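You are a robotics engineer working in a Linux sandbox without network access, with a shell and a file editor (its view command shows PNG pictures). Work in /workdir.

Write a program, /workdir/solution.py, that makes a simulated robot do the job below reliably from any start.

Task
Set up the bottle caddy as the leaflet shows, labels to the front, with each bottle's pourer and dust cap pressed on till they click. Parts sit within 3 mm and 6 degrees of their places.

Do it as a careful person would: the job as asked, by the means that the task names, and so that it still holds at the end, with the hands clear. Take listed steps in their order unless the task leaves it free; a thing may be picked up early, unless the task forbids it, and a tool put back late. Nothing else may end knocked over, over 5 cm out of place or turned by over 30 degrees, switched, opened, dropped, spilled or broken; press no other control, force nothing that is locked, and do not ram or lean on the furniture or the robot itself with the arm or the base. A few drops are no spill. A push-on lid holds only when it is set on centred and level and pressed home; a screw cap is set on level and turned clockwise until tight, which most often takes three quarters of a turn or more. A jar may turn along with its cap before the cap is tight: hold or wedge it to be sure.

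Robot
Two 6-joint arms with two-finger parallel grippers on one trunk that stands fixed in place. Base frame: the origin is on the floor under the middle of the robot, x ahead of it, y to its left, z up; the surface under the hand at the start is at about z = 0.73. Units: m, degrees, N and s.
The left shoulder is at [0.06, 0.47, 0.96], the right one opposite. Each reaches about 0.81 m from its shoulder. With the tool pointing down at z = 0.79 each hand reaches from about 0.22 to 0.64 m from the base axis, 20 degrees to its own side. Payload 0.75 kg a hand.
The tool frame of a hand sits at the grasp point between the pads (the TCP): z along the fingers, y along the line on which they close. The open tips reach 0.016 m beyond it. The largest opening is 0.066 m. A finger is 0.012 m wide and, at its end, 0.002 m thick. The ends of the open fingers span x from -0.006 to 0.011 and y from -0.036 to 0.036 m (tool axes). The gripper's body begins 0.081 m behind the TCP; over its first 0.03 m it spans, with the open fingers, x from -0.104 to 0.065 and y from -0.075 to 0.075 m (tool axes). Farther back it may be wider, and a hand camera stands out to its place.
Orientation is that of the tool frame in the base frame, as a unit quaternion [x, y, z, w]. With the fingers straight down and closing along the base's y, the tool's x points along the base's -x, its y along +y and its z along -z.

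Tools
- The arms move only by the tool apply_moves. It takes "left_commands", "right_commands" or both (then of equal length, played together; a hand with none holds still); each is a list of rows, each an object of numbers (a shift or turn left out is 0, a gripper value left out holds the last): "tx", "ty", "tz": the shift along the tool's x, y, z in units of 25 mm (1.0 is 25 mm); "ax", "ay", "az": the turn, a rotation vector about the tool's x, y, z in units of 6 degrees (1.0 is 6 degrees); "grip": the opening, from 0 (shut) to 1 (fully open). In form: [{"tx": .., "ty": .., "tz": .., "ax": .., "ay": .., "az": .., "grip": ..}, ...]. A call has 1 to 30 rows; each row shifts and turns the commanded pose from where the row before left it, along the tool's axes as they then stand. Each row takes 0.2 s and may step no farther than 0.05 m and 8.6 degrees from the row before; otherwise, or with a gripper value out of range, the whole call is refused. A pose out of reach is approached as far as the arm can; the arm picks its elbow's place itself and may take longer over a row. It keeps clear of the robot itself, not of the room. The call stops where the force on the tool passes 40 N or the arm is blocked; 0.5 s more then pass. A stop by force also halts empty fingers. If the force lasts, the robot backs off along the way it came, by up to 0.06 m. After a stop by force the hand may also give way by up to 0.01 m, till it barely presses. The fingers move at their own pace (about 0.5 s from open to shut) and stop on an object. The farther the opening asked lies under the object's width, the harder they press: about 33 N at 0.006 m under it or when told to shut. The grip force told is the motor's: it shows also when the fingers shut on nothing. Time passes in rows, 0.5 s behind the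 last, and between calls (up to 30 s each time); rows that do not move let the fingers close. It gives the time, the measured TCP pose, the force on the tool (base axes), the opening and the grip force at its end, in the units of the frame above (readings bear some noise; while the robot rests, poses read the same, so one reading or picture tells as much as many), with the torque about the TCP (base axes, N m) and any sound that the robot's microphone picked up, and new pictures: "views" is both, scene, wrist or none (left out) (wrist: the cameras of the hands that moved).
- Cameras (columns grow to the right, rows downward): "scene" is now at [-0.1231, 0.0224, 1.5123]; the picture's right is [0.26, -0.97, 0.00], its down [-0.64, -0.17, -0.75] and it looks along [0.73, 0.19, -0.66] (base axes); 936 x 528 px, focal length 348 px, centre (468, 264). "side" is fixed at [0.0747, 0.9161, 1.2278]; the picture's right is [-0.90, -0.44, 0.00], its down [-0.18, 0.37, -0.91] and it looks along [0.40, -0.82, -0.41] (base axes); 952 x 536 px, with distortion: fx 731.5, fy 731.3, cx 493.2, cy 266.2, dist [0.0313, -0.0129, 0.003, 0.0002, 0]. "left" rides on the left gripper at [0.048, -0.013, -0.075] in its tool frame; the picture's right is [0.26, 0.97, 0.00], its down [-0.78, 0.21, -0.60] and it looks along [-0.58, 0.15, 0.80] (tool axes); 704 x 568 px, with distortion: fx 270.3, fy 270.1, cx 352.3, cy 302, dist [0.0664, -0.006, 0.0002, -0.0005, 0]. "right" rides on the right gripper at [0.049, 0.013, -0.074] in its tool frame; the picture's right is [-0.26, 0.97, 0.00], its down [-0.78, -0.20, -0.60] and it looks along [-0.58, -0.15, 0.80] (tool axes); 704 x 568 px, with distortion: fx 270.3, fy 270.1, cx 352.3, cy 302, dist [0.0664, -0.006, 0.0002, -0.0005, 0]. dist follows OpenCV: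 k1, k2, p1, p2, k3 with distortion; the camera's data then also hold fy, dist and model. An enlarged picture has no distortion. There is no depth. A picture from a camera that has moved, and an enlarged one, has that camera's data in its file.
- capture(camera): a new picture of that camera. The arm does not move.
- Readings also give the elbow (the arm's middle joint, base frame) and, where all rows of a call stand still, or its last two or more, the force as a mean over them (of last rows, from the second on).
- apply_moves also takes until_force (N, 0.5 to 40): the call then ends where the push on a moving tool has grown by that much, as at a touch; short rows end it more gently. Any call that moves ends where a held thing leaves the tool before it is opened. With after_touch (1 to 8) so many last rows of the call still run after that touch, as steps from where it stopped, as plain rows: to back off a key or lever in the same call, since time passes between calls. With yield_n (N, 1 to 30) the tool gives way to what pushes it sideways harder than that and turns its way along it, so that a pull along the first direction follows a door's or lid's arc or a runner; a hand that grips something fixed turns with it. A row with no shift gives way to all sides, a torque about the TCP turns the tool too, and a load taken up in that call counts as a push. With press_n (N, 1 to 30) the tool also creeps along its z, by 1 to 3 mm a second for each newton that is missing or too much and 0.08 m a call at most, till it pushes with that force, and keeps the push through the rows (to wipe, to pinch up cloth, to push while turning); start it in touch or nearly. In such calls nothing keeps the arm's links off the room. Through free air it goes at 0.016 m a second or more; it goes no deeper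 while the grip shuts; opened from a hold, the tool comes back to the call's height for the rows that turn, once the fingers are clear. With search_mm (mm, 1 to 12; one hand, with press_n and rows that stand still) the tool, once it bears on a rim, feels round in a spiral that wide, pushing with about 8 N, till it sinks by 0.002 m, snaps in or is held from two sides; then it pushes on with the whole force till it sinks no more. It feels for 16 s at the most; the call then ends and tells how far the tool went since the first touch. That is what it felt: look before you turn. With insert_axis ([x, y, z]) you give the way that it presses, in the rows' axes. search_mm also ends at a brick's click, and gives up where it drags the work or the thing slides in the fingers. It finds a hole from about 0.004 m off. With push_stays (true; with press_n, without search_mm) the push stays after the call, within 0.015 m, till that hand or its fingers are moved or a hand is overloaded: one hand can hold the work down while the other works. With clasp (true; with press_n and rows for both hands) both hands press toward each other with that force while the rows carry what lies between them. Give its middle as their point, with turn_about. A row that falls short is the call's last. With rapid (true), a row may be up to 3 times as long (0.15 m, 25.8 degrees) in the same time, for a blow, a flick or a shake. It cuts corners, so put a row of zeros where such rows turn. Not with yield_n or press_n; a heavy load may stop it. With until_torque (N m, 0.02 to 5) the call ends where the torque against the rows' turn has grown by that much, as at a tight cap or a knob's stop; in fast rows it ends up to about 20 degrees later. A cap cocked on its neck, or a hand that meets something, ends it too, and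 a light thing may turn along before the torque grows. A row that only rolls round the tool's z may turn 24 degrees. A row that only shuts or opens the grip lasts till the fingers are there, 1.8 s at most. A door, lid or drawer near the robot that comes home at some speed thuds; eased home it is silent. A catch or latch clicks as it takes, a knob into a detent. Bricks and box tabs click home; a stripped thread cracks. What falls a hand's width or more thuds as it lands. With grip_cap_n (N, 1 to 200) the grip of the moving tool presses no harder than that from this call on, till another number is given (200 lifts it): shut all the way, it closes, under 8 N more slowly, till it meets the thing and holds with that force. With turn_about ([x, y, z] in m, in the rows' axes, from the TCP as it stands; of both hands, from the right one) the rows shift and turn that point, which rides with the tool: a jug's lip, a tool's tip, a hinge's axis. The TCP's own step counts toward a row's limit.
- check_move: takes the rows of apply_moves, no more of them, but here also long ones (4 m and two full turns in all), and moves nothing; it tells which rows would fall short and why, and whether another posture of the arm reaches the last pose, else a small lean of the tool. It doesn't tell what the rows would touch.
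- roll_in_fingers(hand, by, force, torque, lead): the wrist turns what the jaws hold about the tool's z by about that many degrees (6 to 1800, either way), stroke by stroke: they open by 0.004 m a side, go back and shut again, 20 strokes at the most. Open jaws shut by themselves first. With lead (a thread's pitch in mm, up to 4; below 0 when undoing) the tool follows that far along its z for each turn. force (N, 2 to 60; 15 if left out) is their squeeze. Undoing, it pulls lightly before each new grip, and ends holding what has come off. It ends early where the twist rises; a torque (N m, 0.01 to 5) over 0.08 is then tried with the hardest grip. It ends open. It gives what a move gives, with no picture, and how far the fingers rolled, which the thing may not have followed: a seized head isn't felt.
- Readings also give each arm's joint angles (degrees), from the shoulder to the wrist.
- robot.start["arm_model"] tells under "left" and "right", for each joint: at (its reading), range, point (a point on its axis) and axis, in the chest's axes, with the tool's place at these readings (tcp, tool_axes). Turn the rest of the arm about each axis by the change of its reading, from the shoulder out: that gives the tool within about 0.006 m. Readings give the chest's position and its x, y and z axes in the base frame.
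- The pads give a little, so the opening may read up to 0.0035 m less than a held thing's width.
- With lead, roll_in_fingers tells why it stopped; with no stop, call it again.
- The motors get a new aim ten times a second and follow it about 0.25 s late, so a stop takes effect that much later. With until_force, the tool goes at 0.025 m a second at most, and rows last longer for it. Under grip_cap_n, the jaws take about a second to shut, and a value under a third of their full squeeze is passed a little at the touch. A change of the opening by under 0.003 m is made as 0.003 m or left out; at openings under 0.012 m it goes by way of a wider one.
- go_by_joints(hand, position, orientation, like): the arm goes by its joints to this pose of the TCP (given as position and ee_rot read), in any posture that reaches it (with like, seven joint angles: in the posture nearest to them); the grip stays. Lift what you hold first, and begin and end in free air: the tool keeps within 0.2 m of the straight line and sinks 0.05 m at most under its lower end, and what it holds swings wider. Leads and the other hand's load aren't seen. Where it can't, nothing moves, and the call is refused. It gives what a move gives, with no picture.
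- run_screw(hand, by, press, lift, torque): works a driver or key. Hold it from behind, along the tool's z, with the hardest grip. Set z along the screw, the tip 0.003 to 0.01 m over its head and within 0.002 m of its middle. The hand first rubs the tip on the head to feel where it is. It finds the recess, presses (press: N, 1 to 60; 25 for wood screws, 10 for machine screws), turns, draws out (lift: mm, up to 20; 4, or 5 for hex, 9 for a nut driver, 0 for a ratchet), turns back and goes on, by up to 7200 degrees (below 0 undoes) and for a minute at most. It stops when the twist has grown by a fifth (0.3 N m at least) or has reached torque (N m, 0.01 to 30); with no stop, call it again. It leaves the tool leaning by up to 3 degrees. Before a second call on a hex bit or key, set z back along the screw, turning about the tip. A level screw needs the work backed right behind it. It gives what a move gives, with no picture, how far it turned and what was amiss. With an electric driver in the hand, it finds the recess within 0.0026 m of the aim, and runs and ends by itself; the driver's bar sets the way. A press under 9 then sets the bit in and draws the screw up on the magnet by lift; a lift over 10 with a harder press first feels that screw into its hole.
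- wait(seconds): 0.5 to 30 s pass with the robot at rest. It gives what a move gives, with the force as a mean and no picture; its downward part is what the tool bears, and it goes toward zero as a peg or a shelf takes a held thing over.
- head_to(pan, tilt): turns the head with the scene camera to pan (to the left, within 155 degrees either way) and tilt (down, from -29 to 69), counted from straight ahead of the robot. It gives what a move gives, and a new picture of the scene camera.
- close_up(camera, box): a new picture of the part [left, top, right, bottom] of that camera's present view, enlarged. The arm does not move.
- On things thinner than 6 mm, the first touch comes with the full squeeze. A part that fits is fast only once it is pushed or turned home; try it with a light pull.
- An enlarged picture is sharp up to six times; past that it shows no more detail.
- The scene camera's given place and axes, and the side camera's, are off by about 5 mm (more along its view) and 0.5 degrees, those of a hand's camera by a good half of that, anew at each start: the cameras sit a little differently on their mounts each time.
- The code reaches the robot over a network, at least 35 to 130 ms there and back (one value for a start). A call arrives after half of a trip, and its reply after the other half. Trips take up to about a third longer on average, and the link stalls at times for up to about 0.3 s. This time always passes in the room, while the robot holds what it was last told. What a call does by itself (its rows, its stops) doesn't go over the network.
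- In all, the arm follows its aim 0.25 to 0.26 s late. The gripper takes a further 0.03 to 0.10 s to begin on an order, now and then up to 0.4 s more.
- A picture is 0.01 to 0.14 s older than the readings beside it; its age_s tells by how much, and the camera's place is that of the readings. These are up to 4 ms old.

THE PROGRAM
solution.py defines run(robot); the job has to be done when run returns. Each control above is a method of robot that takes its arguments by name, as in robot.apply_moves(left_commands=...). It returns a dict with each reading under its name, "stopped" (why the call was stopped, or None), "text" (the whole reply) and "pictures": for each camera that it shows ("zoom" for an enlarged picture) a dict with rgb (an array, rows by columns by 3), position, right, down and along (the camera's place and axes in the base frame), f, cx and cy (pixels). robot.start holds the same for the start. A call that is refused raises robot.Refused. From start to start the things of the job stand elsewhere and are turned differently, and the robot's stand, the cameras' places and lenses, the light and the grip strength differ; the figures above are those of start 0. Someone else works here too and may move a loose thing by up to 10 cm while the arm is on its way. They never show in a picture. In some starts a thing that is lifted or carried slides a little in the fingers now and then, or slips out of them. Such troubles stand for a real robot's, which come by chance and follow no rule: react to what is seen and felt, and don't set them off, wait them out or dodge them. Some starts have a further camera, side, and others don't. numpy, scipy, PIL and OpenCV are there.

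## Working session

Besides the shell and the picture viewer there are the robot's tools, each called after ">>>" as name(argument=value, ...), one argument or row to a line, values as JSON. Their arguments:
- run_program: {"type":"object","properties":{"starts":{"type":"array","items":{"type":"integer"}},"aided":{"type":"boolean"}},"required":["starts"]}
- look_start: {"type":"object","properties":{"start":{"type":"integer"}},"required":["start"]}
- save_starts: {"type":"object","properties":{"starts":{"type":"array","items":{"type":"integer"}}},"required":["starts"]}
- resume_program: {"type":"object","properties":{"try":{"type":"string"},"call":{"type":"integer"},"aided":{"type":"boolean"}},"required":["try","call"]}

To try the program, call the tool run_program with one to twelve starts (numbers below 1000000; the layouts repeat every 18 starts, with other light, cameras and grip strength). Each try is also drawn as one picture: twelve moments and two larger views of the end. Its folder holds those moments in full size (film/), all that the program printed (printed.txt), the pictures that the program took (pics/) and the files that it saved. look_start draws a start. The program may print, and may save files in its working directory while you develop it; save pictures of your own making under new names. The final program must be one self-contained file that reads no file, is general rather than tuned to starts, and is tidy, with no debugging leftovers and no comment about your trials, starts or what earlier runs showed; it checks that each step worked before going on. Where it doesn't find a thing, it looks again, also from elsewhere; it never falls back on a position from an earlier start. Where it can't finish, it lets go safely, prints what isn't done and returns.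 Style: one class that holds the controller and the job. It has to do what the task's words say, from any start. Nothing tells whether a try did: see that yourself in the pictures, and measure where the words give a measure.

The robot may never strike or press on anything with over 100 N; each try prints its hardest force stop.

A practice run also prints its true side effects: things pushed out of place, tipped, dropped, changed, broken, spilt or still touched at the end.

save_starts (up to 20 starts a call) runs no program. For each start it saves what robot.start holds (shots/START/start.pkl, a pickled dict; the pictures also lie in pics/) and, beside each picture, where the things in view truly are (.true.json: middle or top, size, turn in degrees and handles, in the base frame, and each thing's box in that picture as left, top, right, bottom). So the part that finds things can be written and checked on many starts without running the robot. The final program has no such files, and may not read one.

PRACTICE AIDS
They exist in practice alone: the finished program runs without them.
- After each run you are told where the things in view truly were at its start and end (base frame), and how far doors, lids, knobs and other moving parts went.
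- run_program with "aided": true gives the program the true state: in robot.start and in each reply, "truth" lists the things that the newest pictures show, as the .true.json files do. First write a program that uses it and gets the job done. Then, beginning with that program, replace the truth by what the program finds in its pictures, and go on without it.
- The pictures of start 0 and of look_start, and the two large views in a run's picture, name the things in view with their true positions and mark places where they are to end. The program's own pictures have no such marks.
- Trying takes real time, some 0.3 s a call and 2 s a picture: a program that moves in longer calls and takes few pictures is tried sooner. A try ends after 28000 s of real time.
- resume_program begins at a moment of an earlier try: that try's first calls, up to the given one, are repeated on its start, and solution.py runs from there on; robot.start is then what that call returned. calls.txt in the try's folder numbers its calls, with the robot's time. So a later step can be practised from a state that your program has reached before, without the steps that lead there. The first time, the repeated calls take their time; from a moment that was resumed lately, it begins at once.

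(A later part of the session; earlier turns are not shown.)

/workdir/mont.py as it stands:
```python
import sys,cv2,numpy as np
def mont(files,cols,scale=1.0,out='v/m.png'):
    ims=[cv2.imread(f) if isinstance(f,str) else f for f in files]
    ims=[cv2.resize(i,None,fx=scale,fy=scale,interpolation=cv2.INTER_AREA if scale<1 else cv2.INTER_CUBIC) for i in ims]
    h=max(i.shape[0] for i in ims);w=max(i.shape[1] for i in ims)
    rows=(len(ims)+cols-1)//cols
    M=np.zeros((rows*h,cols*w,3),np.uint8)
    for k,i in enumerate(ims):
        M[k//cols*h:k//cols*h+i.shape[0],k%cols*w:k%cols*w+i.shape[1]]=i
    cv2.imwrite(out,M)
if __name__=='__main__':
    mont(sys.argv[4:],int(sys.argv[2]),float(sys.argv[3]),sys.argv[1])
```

View /workdir/v/a.png

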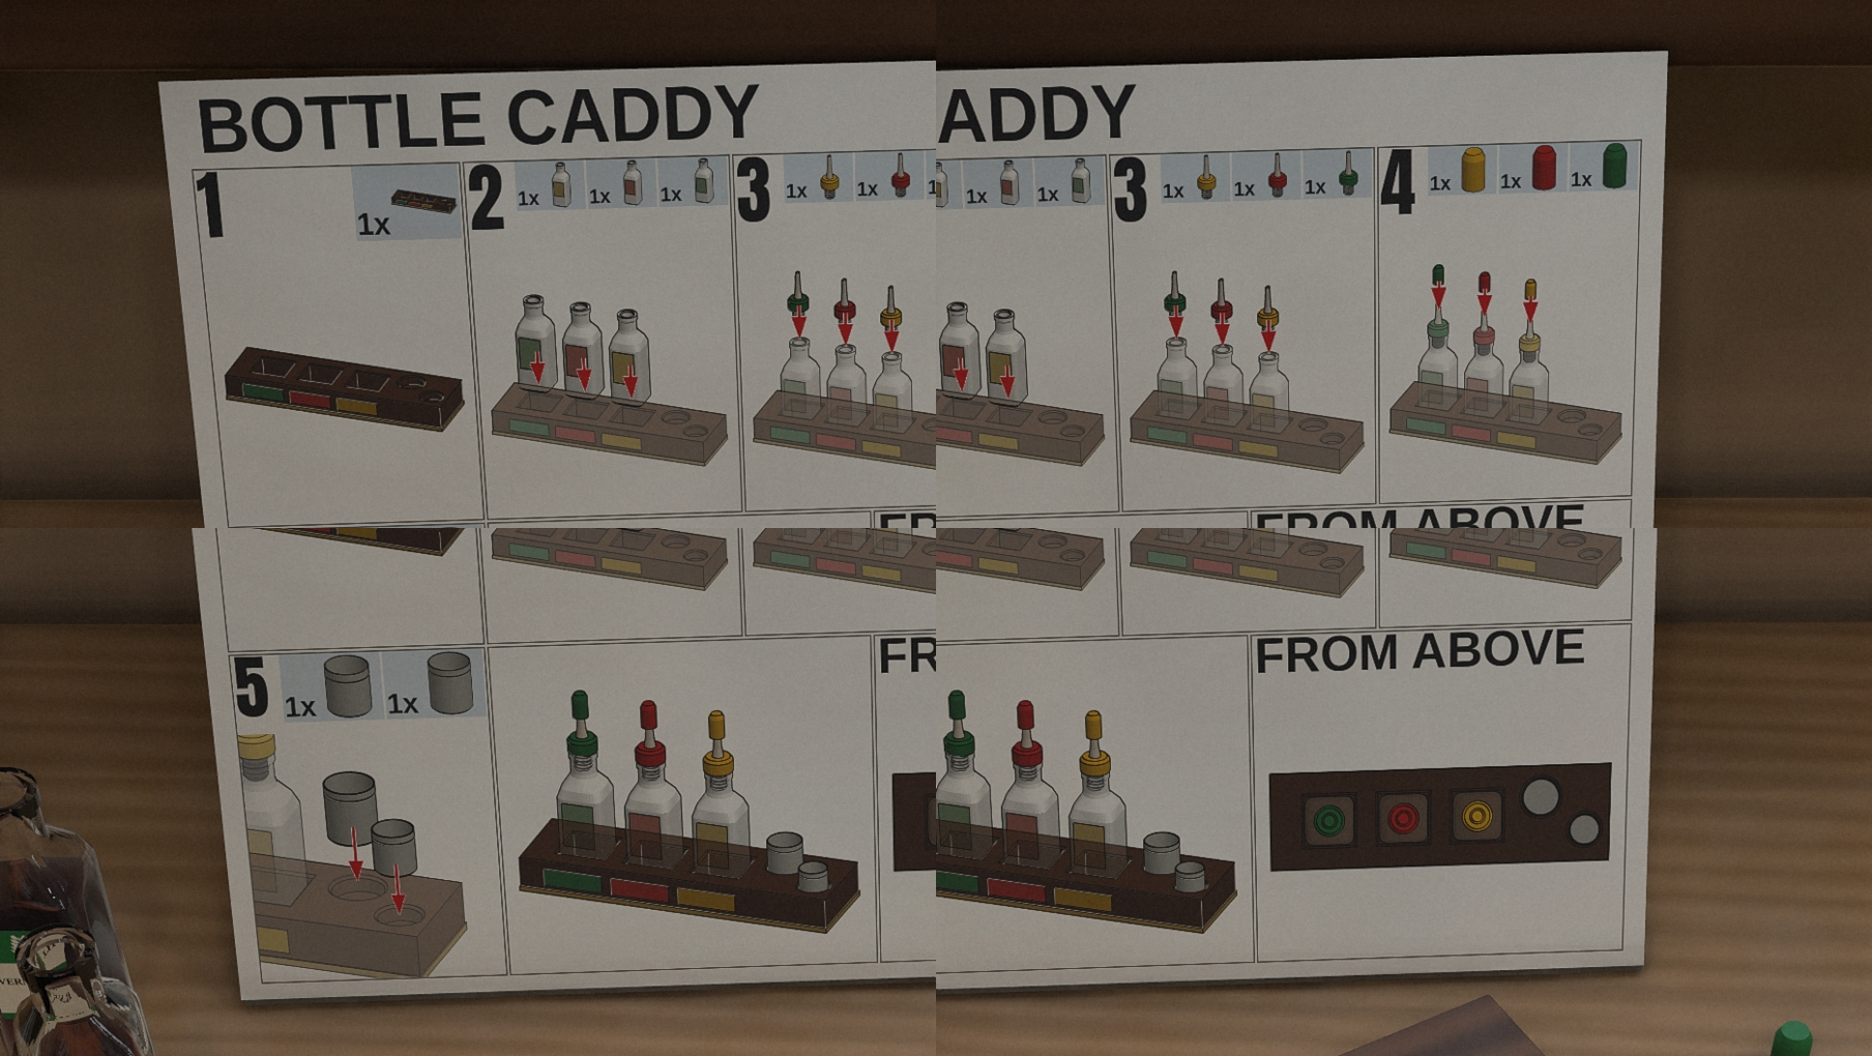

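View /workdir/v/b.png

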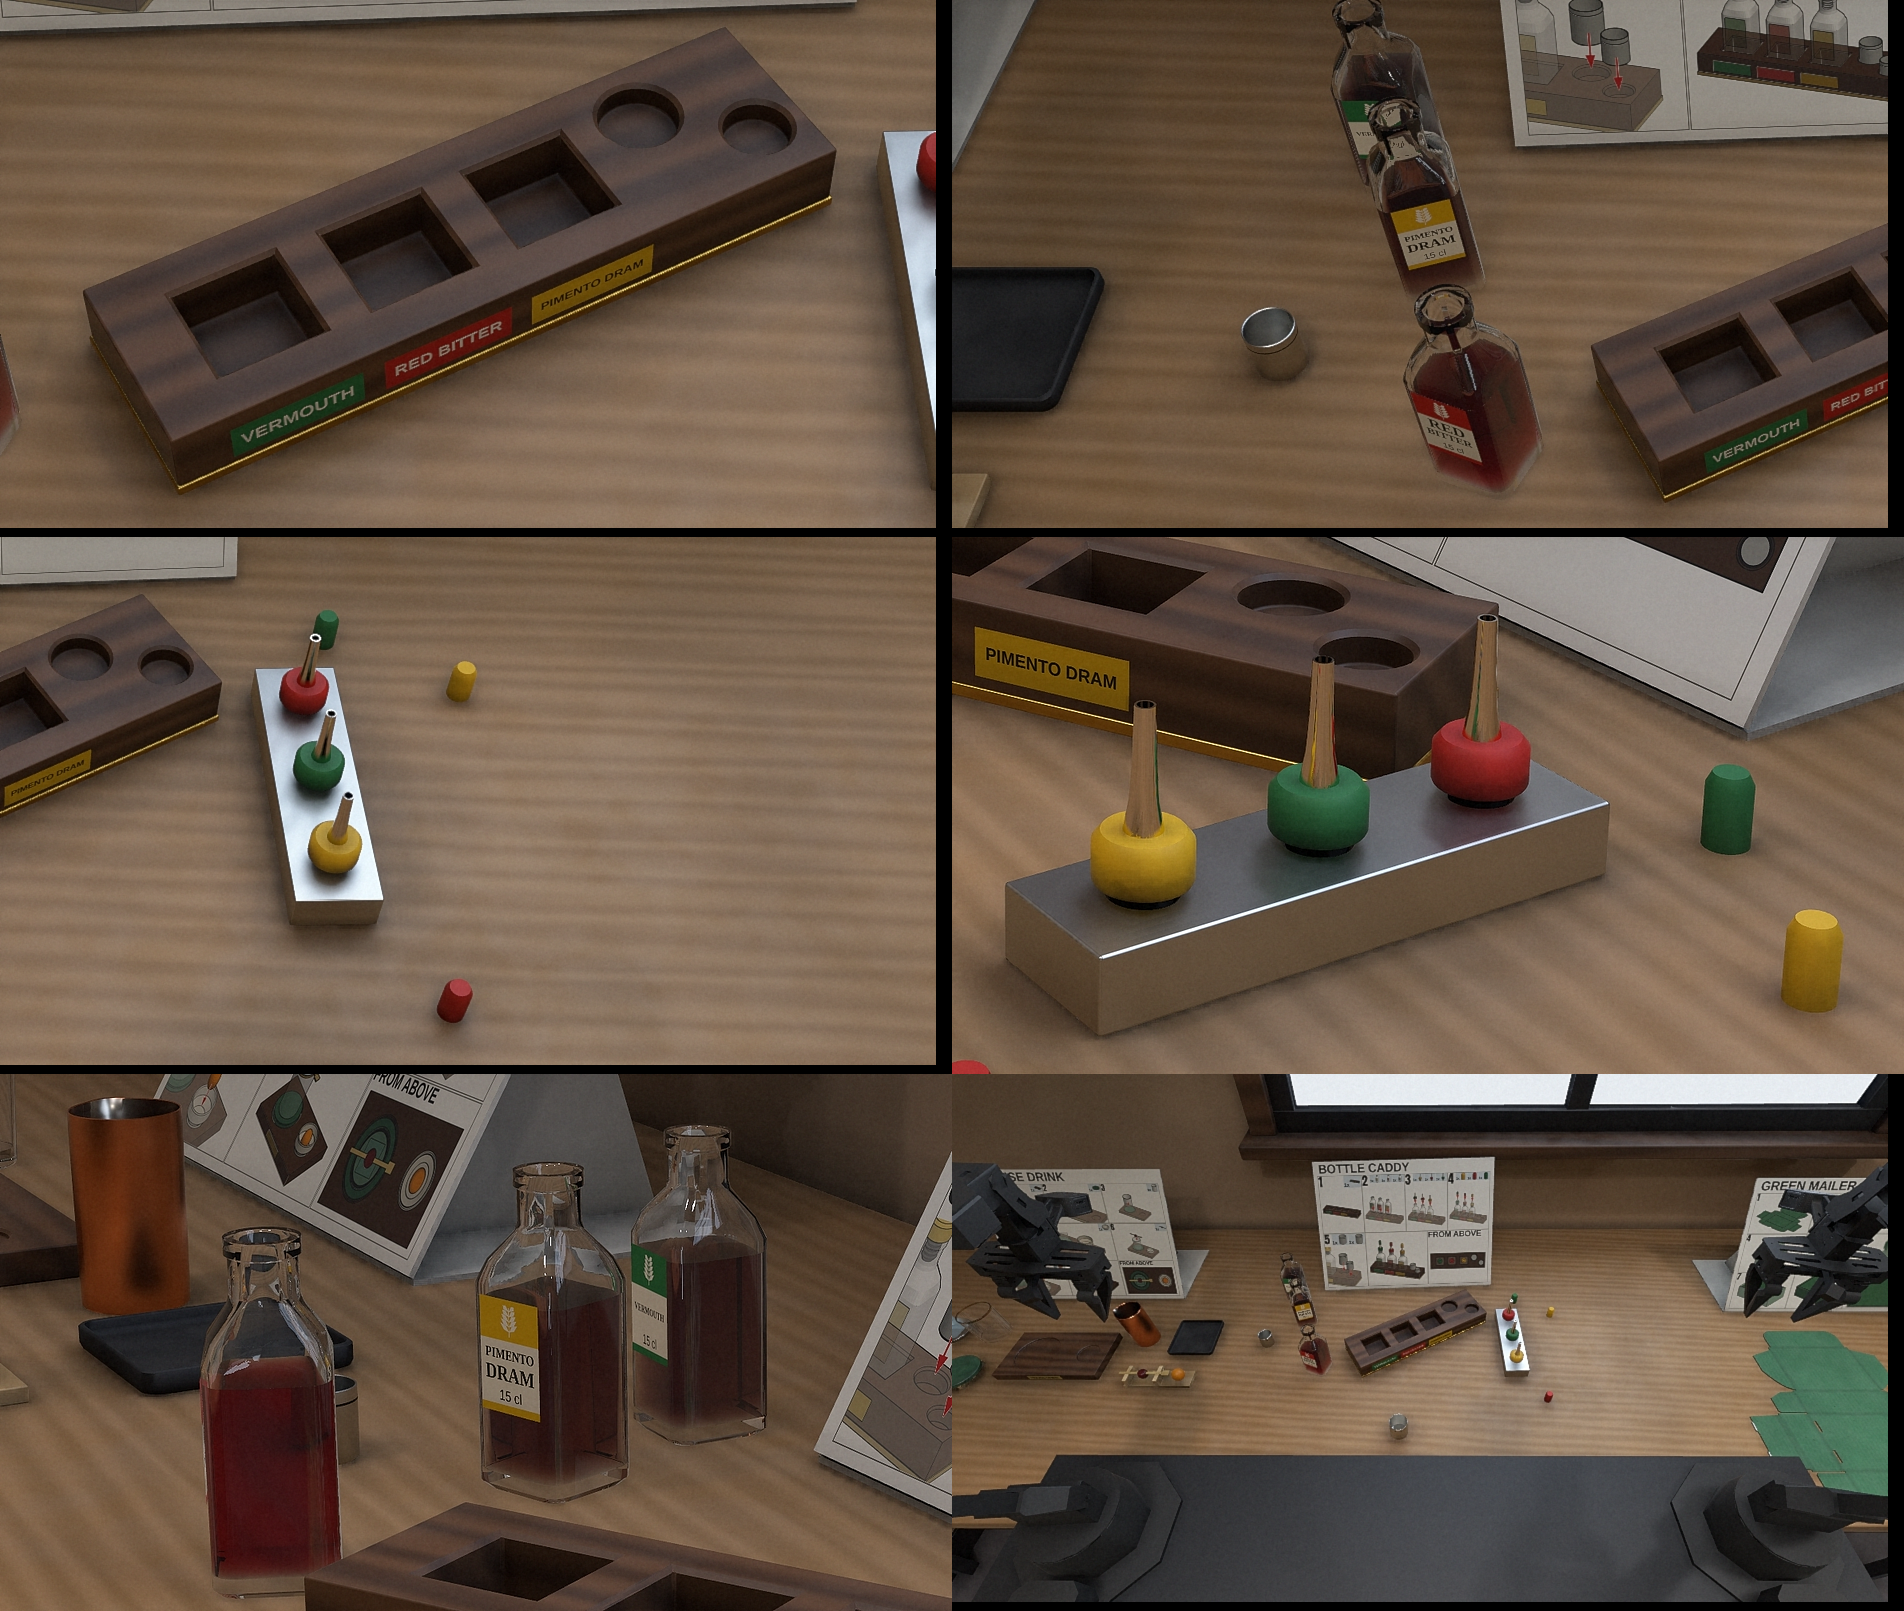

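```bash
cd /workdir; cat > tr.py <<'E'
import json,glob,numpy as np
def truth(s):
    T={}
    for f in glob.glob(f'shots/{s%18}/pics/*.true.json'):
        for t in json.load(open(f))['things']: T[t['name']]=t
    return T
E
python3 - <<'E'
from tr import *
L=np.array([.06,.47]);R=np.array([.06,-.47])
f=lambda p:'%.2f/%.2f'%(np.linalg.norm(p[:2]-L),np.linalg.norm(p[:2]-R))
print('s | pockets g r y L S | pourers g r y | caps | bottles (turn) | thimbles')
for s in range(18):
    T=truth(s);c=T['bottle caddy'];a=np.radians(c['yaw']);u=np.array([np.cos(a),np.sin(a)]);v=np.array([-u[1],u[0]])
    P=[np.array(c['centre'][:2])+u*x+v*y for x,y in[(-.105,0),(-.035,0),(.035,0),(.095,.016),(.135,-.016)]]
    g=lambda n:np.array(T[n]['centre'])
    print('%2d'%s,*[f(p) for p in P],'|',*[f(g(k+' pourer')) for k in('green','red','yellow')],'|',*[f(g(k+' dust cap'))+('*' if T[k+' dust cap']['tilt'] else ' ') for k in('green','red','yellow')],'|',*['%.2f(%4d)'%(np.linalg.norm(g(n)[:2]-L),(c['yaw']-T[n]['yaw']+180)%360-180) for n in['square vermouth bottle','square red bitter bottle','square pimento dram bottle']],'|',f(g('large thimble measure')),f(g('small thimble measure')))
E
```

```text
s | pockets g r y L S | pourers g r y | caps | bottles (turn) | thimbles
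 0 0.54/0.62 0.52/0.69 0.50/0.76 0.48/0.82 0.52/0.86 | 0.74/0.62 0.78/0.66 0.70/0.57 | 0.88/0.65  0.64/0.53* 0.75/0.46  | 0.54( 148) 0.39(-158) 0.51( 121) | 0.30/0.93 0.64/0.83
 1 0.55/0.71 0.61/0.68 0.68/0.66 0.74/0.67 0.77/0.63 | 0.79/0.51 0.83/0.57 0.76/0.46 | 0.89/0.62  0.78/0.36  0.93/0.55  | 0.61(  30) 0.44(  52) 0.54(  11) | 0.47/0.56 0.45/0.94
 2 0.62/0.68 0.68/0.65 0.75/0.63 0.81/0.63 0.84/0.60 | 0.88/0.51 0.92/0.56 0.85/0.46 | 1.04/0.69  0.91/0.38* 0.92/0.46  | 0.57(  49) 0.52(-167) 0.59(  50) | 0.63/0.94 0.44/0.61
 3 0.56/0.77 0.60/0.71 0.65/0.66 0.70/0.62 0.71/0.57 | 0.76/0.52 0.80/0.57 0.73/0.47 | 0.89/0.62* 0.74/0.39  0.83/0.46* | 0.46(  35) 0.47(   2) 0.54(  18) | 0.43/0.68 0.62/0.53
 4 0.50/0.86 0.53/0.80 0.57/0.74 0.62/0.71 0.62/0.65 | 0.70/0.59 0.73/0.64 0.67/0.54 | 0.80/0.59* 0.82/0.51  0.80/0.69  | 0.52(  32) 0.31( 125) 0.40( -74) | 0.67/0.78 0.59/0.94
 5 0.53/0.73 0.58/0.68 0.63/0.62 0.69/0.60 0.70/0.55 | 0.80/0.51 0.82/0.57 0.77/0.46 | 0.96/0.66  0.68/0.47  0.94/0.61  | 0.46( 158) 0.44( 169) 0.53(  38) | 0.40/0.87 0.69/0.71
 6 0.58/0.76 0.60/0.69 0.63/0.63 0.68/0.58 0.67/0.53 | 0.79/0.50 0.82/0.56 0.77/0.45 | 0.89/0.55  0.71/0.40  0.88/0.48  | 0.56(   2) 0.39(-140) 0.57( -69) | 0.43/0.66 0.36/0.88
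 7 0.63/0.80 0.64/0.74 0.66/0.67 0.70/0.62 0.69/0.57 | 0.81/0.56 0.85/0.61 0.78/0.51 | 0.89/0.67  0.92/0.53* 0.92/0.58  | 0.50( -37) 0.42( -48) 0.58(  -6) | 0.57/0.55 0.58/0.46
 8 0.64/0.74 0.68/0.69 0.73/0.64 0.79/0.62 0.80/0.58 | 0.87/0.51 0.91/0.56 0.83/0.46 | 1.02/0.54  0.92/0.43  0.88/0.36  | 0.64( 124) 0.53( 138) 0.56(  41) | 0.51/0.56 0.64/0.43
 9 0.58/0.66 0.63/0.61 0.69/0.56 0.75/0.53 0.76/0.48 | 0.85/0.44 0.88/0.49 0.81/0.39 | 0.91/0.55* 0.85/0.30  0.98/0.44  | 0.58(  11) 0.48( 170) 0.55(-135) | 0.46/0.73 0.65/0.74
10 0.55/0.74 0.59/0.68 0.64/0.62 0.70/0.59 0.71/0.54 | 0.80/0.51 0.84/0.56 0.77/0.46 | 0.84/0.63  0.69/0.45* 0.89/0.54  | 0.54(-145) 0.49(  13) 0.55( -35) | 0.30/0.89 0.45/0.96
11 0.61/0.79 0.65/0.74 0.70/0.69 0.75/0.67 0.76/0.62 | 0.81/0.53 0.84/0.58 0.78/0.48 | 0.95/0.68  0.91/0.62  0.75/0.54  | 0.51( -24) 0.44( -12) 0.57( -21) | 0.53/0.72 0.41/0.72
12 0.70/0.60 0.66/0.66 0.62/0.72 0.58/0.77 0.60/0.82 | 0.79/0.48 0.81/0.53 0.76/0.42 | 0.88/0.60  0.83/0.41* 0.91/0.55* | 0.61(  96) 0.44(  40) 0.52( 141) | 0.50/0.66 0.30/0.80
13 0.64/0.69 0.68/0.64 0.73/0.59 0.79/0.56 0.80/0.51 | 0.89/0.45 0.92/0.51 0.86/0.40 | 0.96/0.49  0.81/0.32  0.80/0.41* | 0.53(  89) 0.43(  21) 0.53( -18) | 0.52/0.66 0.77/0.68
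14 0.65/0.77 0.67/0.71 0.70/0.65 0.75/0.61 0.74/0.56 | 0.88/0.54 0.91/0.59 0.84/0.48 | 1.01/0.60* 0.85/0.37  0.89/0.42* | 0.62( -43) 0.49( -35) 0.59(  11) | 0.32/0.78 0.59/0.52
15 0.62/0.79 0.66/0.73 0.70/0.68 0.76/0.65 0.76/0.60 | 0.79/0.49 0.82/0.55 0.76/0.44 | 0.94/0.58  0.73/0.38  0.91/0.60  | 0.42(-180) 0.49( -48) 0.55( -99) | 0.57/0.62 0.63/0.58
16 0.58/0.76 0.63/0.71 0.68/0.66 0.73/0.63 0.74/0.58 | 0.81/0.55 0.85/0.60 0.77/0.50 | 0.92/0.66  0.79/0.42* 0.73/0.45  | 0.52( -65) 0.43(-130) 0.49(   0) | 0.56/0.62 0.55/0.86
17 0.65/0.73 0.69/0.68 0.74/0.64 0.80/0.62 0.81/0.57 | 0.80/0.39 0.82/0.45 0.79/0.33 | 0.86/0.56  0.96/0.54  0.98/0.50* | 0.55(  -1) 0.44(  -1) 0.60(   1) | 0.52/0.79 0.66/0.46
```

>>> save_starts(
  starts=[18,19,20,21,40,77,1001,5012],
)

```text
shots/18: start.pkl, pics/000_scene.true.json, pics/000_right.true.json, pics/000_left.true.json, pics/000_side.true.json
shots/19: start.pkl, pics/000_scene.true.json, pics/000_right.true.json, pics/000_left.true.json, pics/000_side.true.json
shots/20: start.pkl, pics/000_scene.true.json, pics/000_right.true.json, pics/000_left.true.json, pics/000_side.true.json
shots/21: start.pkl, pics/000_scene.true.json, pics/000_right.true.json, pics/000_left.true.json, pics/000_side.true.json
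shots/40: start.pkl, pics/000_scene.true.json, pics/000_right.true.json, pics/000_left.true.json, pics/000_side.true.json
shots/77: start.pkl, pics/000_scene.true.json, pics/000_right.true.json, pics/000_left.true.json, pics/000_side.true.json
shots/1001: start.pkl, pics/000_scene.true.json, pics/000_right.true.json, pics/000_left.true.json, pics/000_side.true.json
shots/5012: start.pkl, pics/000_scene.true.json, pics/000_right.true.json, pics/000_left.true.json, pics/000_side.true.json
```

```bash
cd /workdir; python3 - <<'E'
from tr import *
import pickle
for s in [18,19,20,21,40,77,1001,5012]:
    T={}
    for f in glob.glob(f'shots/{s}/pics/*.true.json'):
        for t in json.load(open(f))['things']: T[t['name']]=t
    T0=truth(s)
    d=pickle.load(open(f'shots/{s}/start.pkl','rb'))
    print(s,s%18,[n for n in T if n in T0 and (T[n]['centre']!=T0[n]['centre'] or T[n].get('yaw')!=T0[n].get('yaw'))],d['left_position'],d['head pan, tilt'],list(d['pictures']),d['pictures']['scene']['f'],'dist' in d['pictures']['scene'],d['pictures']['scene']['rgb'].shape)
E
python3 mont.py v/a.png 3 0.7 shots/{18,19,20,21,40,77,1001,5012,12,13,14,15}/pics/000_scene.png
```

```text
18 0 ['large thimble measure', 'green dust cap', 'yellow dust cap'] [0.3881, 0.3155, 1.0657] [1.7, 54.9] ['scene', 'right', 'left', 'side'] 326.1 False (528, 936, 3)
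19 1 [] [0.3269, 0.1372, 1.0272] [9.6, 52.3] ['scene', 'right', 'left', 'side'] 422.4 False (528, 936, 3)
20 2 [] [0.2855, 0.0522, 1.0526] [-7.1, 48.5] ['scene', 'right', 'left', 'side'] 327.0 False (528, 936, 3)
21 3 [] [0.3768, 0.1822, 1.0046] [-9.3, 44.1] ['scene', 'right', 'left', 'side'] 333.6 False (528, 936, 3)
40 4 [] [0.3609, 0.2119, 1.0387] [-0.3, 58.9] ['scene', 'right', 'left', 'side'] 387.1 False (528, 936, 3)
77 5 [] [0.3148, 0.1638, 1.0582] [-1.7, 47.9] ['scene', 'right', 'left', 'side'] 390.5 False (528, 936, 3)
1001 11 ['square vermouth bottle', 'square red bitter bottle', 'small thimble measure', 'red pourer', 'yellow dust cap'] [0.3328, 0.1205, 0.9896] [-10.8, 40.6] ['scene', 'right', 'left', 'side'] 322.3 False (528, 936, 3)
5012 8 [] [0.2837, 0.0606, 1.07] [-15.8, 58.1] ['scene', 'right', 'left', 'side'] 436.3 False (528, 936, 3)
```

View /workdir/v/a.png

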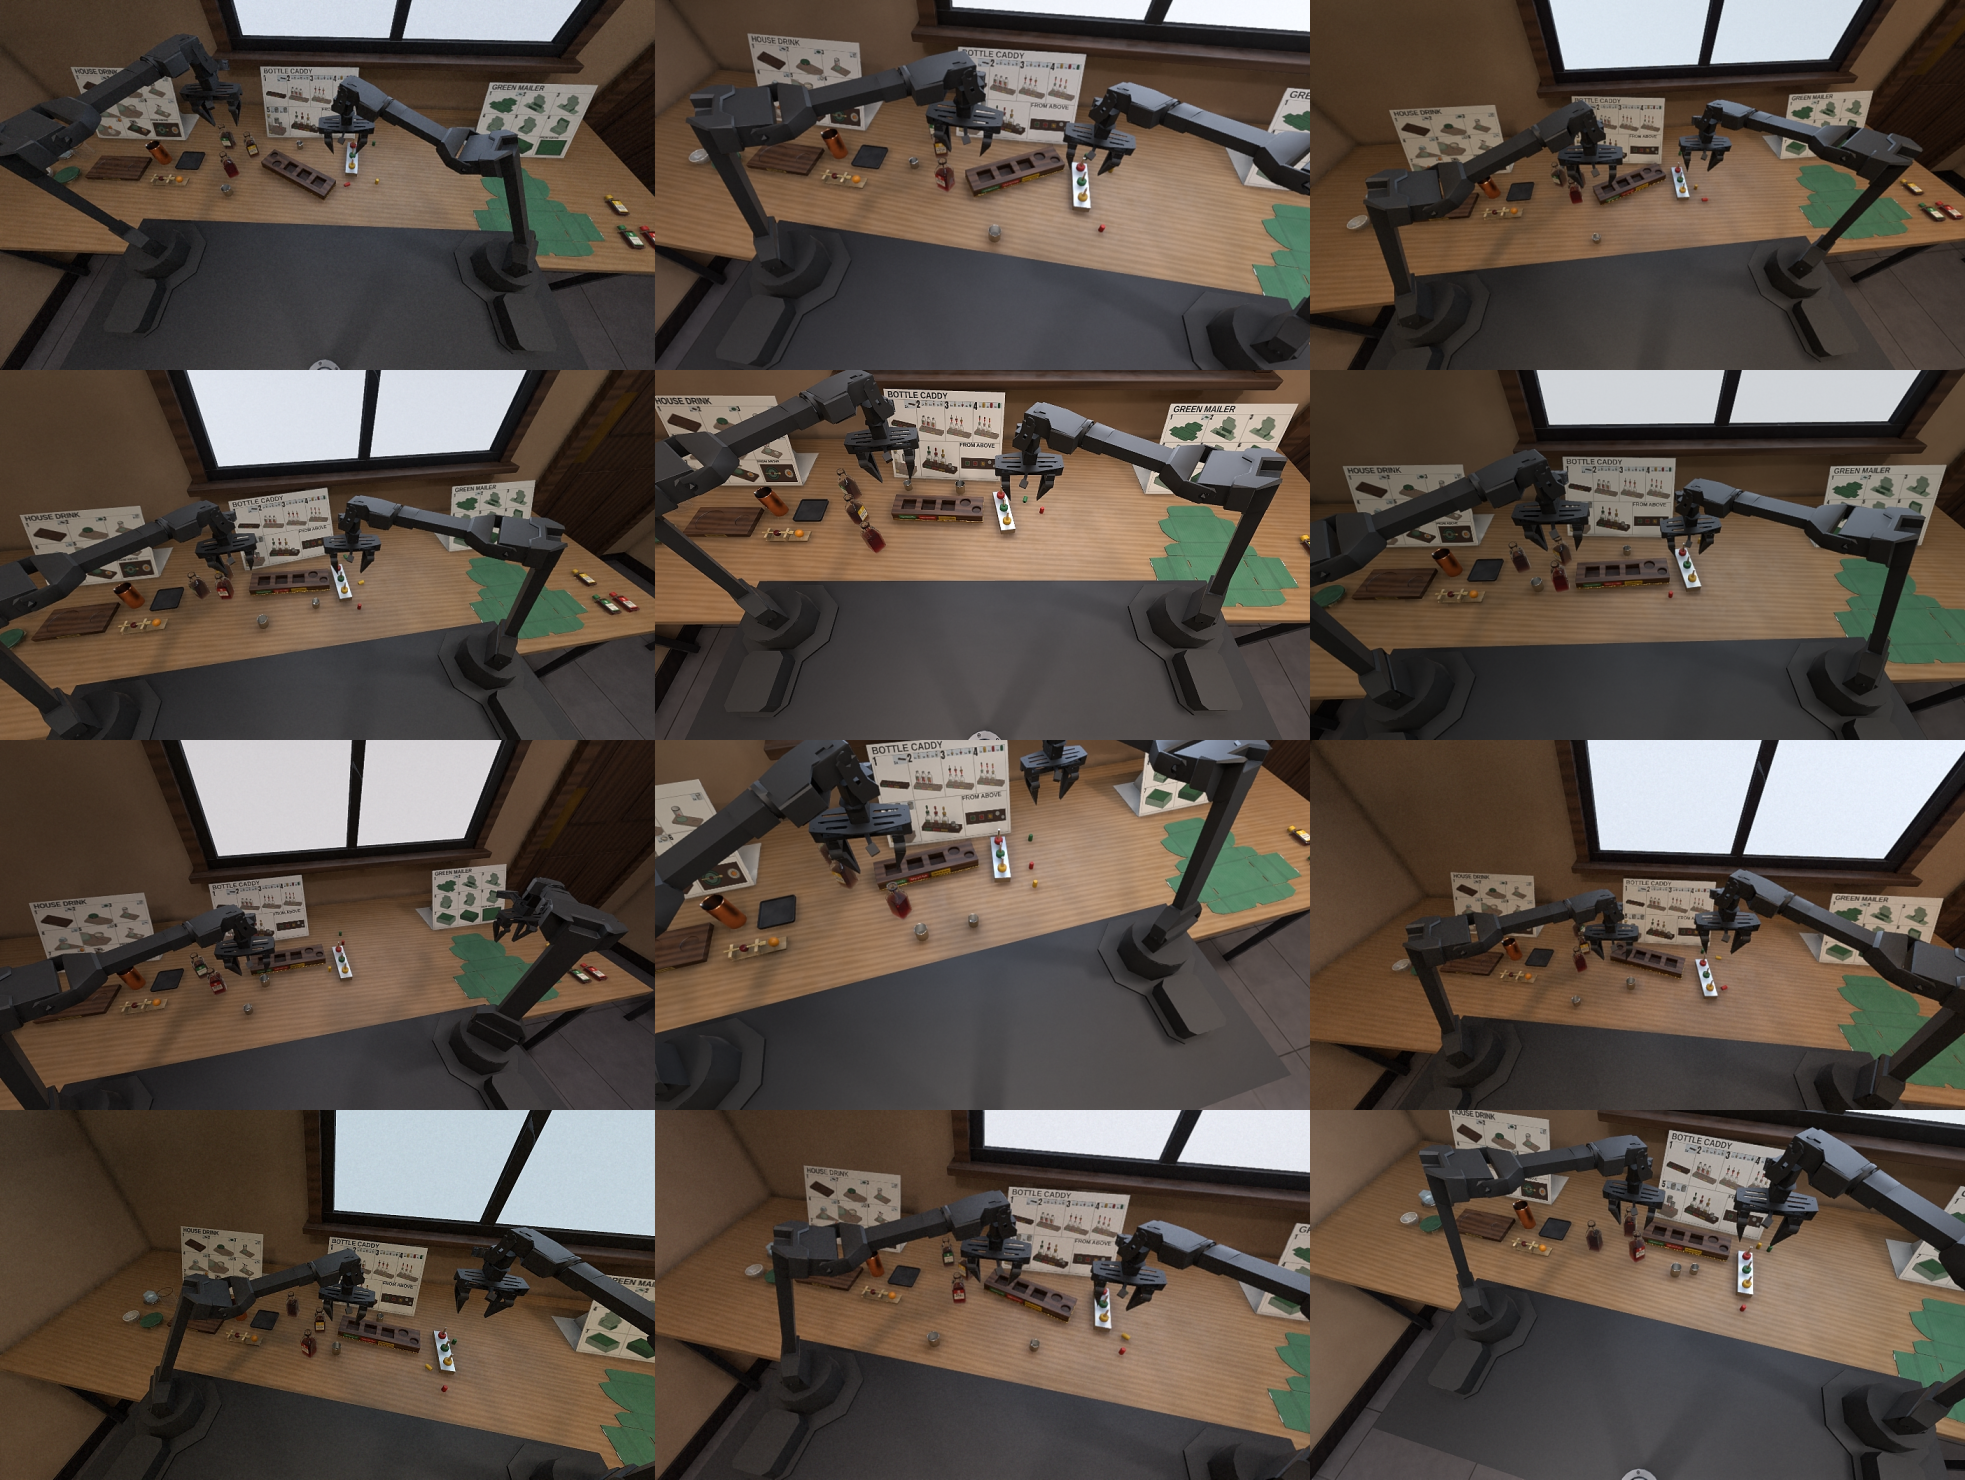

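```bash
cd /workdir; mkdir -p exp; cat > exp/lib0.py <<'E'
import numpy as np, pickle
from scipy.spatial.transform import Rotation as Rot
SH={'left':np.array([.06,.47,.96]),'right':np.array([.06,-.47,.96])}
A,B,C=0.30594,0.3,0.1997
OFF=np.arctan2(.06,.3)
def rz(a): return Rot.from_rotvec([0,0,a]).as_matrix()
def ry(a): return Rot.from_rotvec([0,a,0]).as_matrix()
def tool(az,tilt):
    return rz(np.radians(az))@ry(np.pi-np.radians(tilt))
SG={'left':np.array([-1,1,1,-1,1,-1.]),'right':np.ones(6)}
def fk(h,q):
    R=rz(q[0])@ry(q[1]+OFF); p=SH[h]+A*R[:,2]
    R=R@ry(q[2]-OFF); p=p+B*R[:,2]
    R=R@rz(q[3])@ry(q[4])@rz(q[5]); return p+C*R[:,2],R
def ik(h,p,R,sign=1):
    w=p-C*R[:,2]-SH[h]; d=np.linalg.norm(w)
    if d>A+B-1e-4: return None
    q1=np.arctan2(w[1],w[0]); bend=np.arccos((d*d-A*A-B*B)/(2*A*B))
    up=np.arctan2(np.hypot(w[0],w[1]),w[2])-np.arctan2(B*np.sin(bend),A+B*np.cos(bend))
    M=(rz(q1)@ry(up+bend)).T@R
    q5=sign*np.arccos(np.clip(M[2,2],-1,1))
    return np.array([q1,up-OFF,bend+OFF,np.arctan2(sign*M[1,2],sign*M[0,2]),q5,np.arctan2(sign*M[2,1],-sign*M[2,0])])
def qread(r,h): return np.radians(np.delete(r[h+'_joint angles'],2))*SG[h]
def pose(r,h): return np.array(r[h+'_position']),Rot.from_quat(r[h+'_ee_rot']).as_matrix()
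class Ctl:
    def __init__(s,robot):
        s.robot=robot; s.r=robot.start; s.cmd={h:pose(s.r,h) for h in SH}; s.log=[]
    def rows(s,h,poses,grip=None):
        out=[];p0,R0=s.cmd[h]
        for p,R in poses:
            d=R0.T@(p-p0)/.025; a=np.degrees(Rot.from_matrix(R0.T@R).as_rotvec())/6
            out.append(dict(zip(('tx','ty','tz','ax','ay','az'),map(float,[*d,*a])))); p0,R0=p,R
            if grip is not None: out[-1]['grip']=grip
        s.cmd[h]=(p0,R0); return out
    def move(s,h,p,R=None,step=.03,still=0,grip=None,**kw):
        p0,R0=s.cmd[h]; p=np.array(p,float); R=R0 if R is None else R
        v=Rot.from_matrix(R0.T@R).as_rotvec()
        n=int(max(1,np.ceil(np.linalg.norm(p-p0)/step),np.ceil(np.degrees(np.linalg.norm(v))/8)))
        rows=s.rows(h,[(p0+(p-p0)*t,R0@Rot.from_rotvec(v*t).as_matrix()) for t in np.r_[np.arange(1,n+1)/n,np.ones(still)]],grip)
        for i in range(0,len(rows),30): s.r=s.robot.apply_moves(**{h+'_commands':rows[i:i+30]},**kw)
        if s.r['stopped']: print('STOP',s.r['stopped'])
        return s.r
    def joints(s,h,p,R,sign=1):
        q=ik(h,np.array(p),R,sign); like=np.insert(np.degrees(q*SG[h]),2,0)
        s.r=s.robot.go_by_joints(hand=h,position=list(map(float,p)),orientation=list(map(float,Rot.from_matrix(R).as_quat())),like=list(map(float,like)))
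        s.cmd[h]=(np.array(p,float),R); return s.r
    def note(s,h,tag,pic=None):
        e=dict(h=h,tag=tag,cmd=s.cmd[h],r={k:v for k,v in s.r.items() if k!='pictures'},pic=pic); s.log.append(e); return e
    def snap(s,cam,box=None):
        r=s.robot.capture(camera=cam) if box is None else s.robot.close_up(camera=cam,box=[int(b) for b in box])
        s.truth=r.get('truth')
        return r['pictures'][cam if box is None else 'zoom']
    def save(s): pickle.dump(s.log,open('log.pkl','wb'))
E
cat > exp/e1.py <<'E'
def run(robot):
    c=Ctl(robot); rng=np.random.default_rng(1)
    for h in SH:
        r=c.joints(h,[.3,SH[h][1],1.05],tool(0,0)); print(r['text'][-500:], r['time_s'])
    print(robot.check_move(left_commands=[{}])['text']); print(robot.check_move(left_commands=[{'tx':-30}])['text'])
    c.r=robot.head_to(pan=0,tilt=50); pic=c.r['pictures']['scene']; c.note('left','scene',pic)
    P=np.array([.474,.031,.76])-pic['position']; u=pic['cx']+pic['f']*(P@pic['right'])/(P@pic['along']); v=pic['cy']+pic['f']*(P@pic['down'])/(P@pic['along'])
    c.note('left','scenez',c.snap('scene',[u-85,v-45,u+85,v+45]))
    for h in SH:
        sg=1 if h=='left' else -1; n=0
        while n<30:
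            tilt=rng.uniform(-10,50); az=-sg*45+rng.uniform(-50,50); R=tool(az,tilt)@rz(np.radians(rng.uniform(-100,100)*(n%2)))
            d=rng.uniform(.2,.3); look=R@np.array([-.3+rng.uniform(-.2,.4),rng.uniform(-.2,.2),1]); look/=np.linalg.norm(look)
            p=np.array([.474,.031,.76])-d*look-R@np.array([.048,0,-.075])
            q=ik(h,p,R)
            if q is None or p[2]<.92 or p[0]>.52 or q[2]<.6 or p[1]*sg<-.05: continue
            sign=1 if abs(q[3])<np.pi/2 else -1
            q=ik(h,p,R,sign)
            if abs(q[4])>1.8 or abs(q[5])>2.9: continue
            try: c.joints(h,p,R,sign)
            except robot.Refused as e: print('refused',e); continue
            c.move(h,p,still=2)
            c.note(h,'rand',c.snap(h)); n+=1
            print(h,c.r['time_s'],np.round(np.degrees(q),1),np.round(np.degrees(qread(c.r,h)-q),1),np.round((pose(c.r,h)[0]-p)*1000,1),c.r[h+'_force'])
        p=np.array([.45,.031+sg*.03,.92]); R=tool(-sg*45,20); c.joints(h,p,R)
        for ax in range(3):
            for d in [2,2,2,2,-2,-2,-2,-2,-2,-2,2,2]:
                p=p.copy(); p[ax]+=d*.001; c.move(h,p,still=1); c.note(h,'step',c.snap(h))
                print(h,ax,d,np.round((pose(c.r,h)[0]-p)*1000,1),c.r[h+'_force'])
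        c.joints(h,[.3,SH[h][1],1.05],tool(0,0))
    c.save()
E
cat exp/lib0.py exp/e1.py > solution.py; python3 - <<'E'
from solution import *
for s in range(5):
  d=pickle.load(open(f'shots/{s}/start.pkl','rb'))
  for h in SH:
    p,R=pose(d,h); q=qread(d,h); p2,R2=fk(h,q)
    print(np.round((p2-p)*1000,1),np.round(np.degrees(ik(h,p,R)-q),2), np.round(np.degrees(ik(h,p,R))-np.delete(d['arm_model'][h]['at'],2)*SG[h],2))
E
```

```text
[ 0.1 -0.   0.2] [-0.03 -0.04  0.09  0.04 -0.08 -0.12] [-0.05 -0.09  0.14  0.07 -0.11 -0.08]
[ 0.6  0.4 -0.5] [ 0.04 -0.21  0.27 -0.02 -0.08  0.04] [ 0.   -0.19  0.27 -0.03 -0.12  0.07]
[ 0.3 -0.5 -0.5] [ 0.01 -0.16  0.13  0.   -0.04 -0.1 ] [ 0.   -0.13  0.15  0.04 -0.09 -0.09]
[ 0.5 -0.1  0.1] [ 0.1  -0.07  0.13 -0.05 -0.08  0.09] [ 0.06 -0.1   0.13 -0.06 -0.07  0.1 ]
[ 0.2 -0.7  0.1] [ 0.05 -0.13  0.23 -0.03 -0.07 -0.05] [ 0.04 -0.12  0.19 -0.03 -0.1  -0.05]
[0.3 0.1 0.5] [ 0.01 -0.06  0.18 -0.   -0.14 -0.  ] [-0.04 -0.1   0.16  0.02 -0.1  -0.01]
[ 0.2 -0.  -0.2] [-0.03 -0.08  0.08  0.   -0.07 -0.03] [ 0.02 -0.1   0.12  0.   -0.06 -0.06]
[ 0.2  0.3 -0.1] [ 0.03 -0.05  0.06 -0.06  0.02  0.02] [-0.01 -0.06  0.07 -0.02 -0.02  0.05]
[ 0.2 -0.1  0.1] [-0.03 -0.12  0.17  0.04 -0.19 -0.04] [-0.05 -0.12  0.18  0.08 -0.14 -0.05]
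[ 0.3  0.4 -0.5] [ 0.02 -0.21  0.24 -0.03 -0.16  0.13] [ 0.02 -0.18  0.23 -0.02 -0.12  0.12]
```

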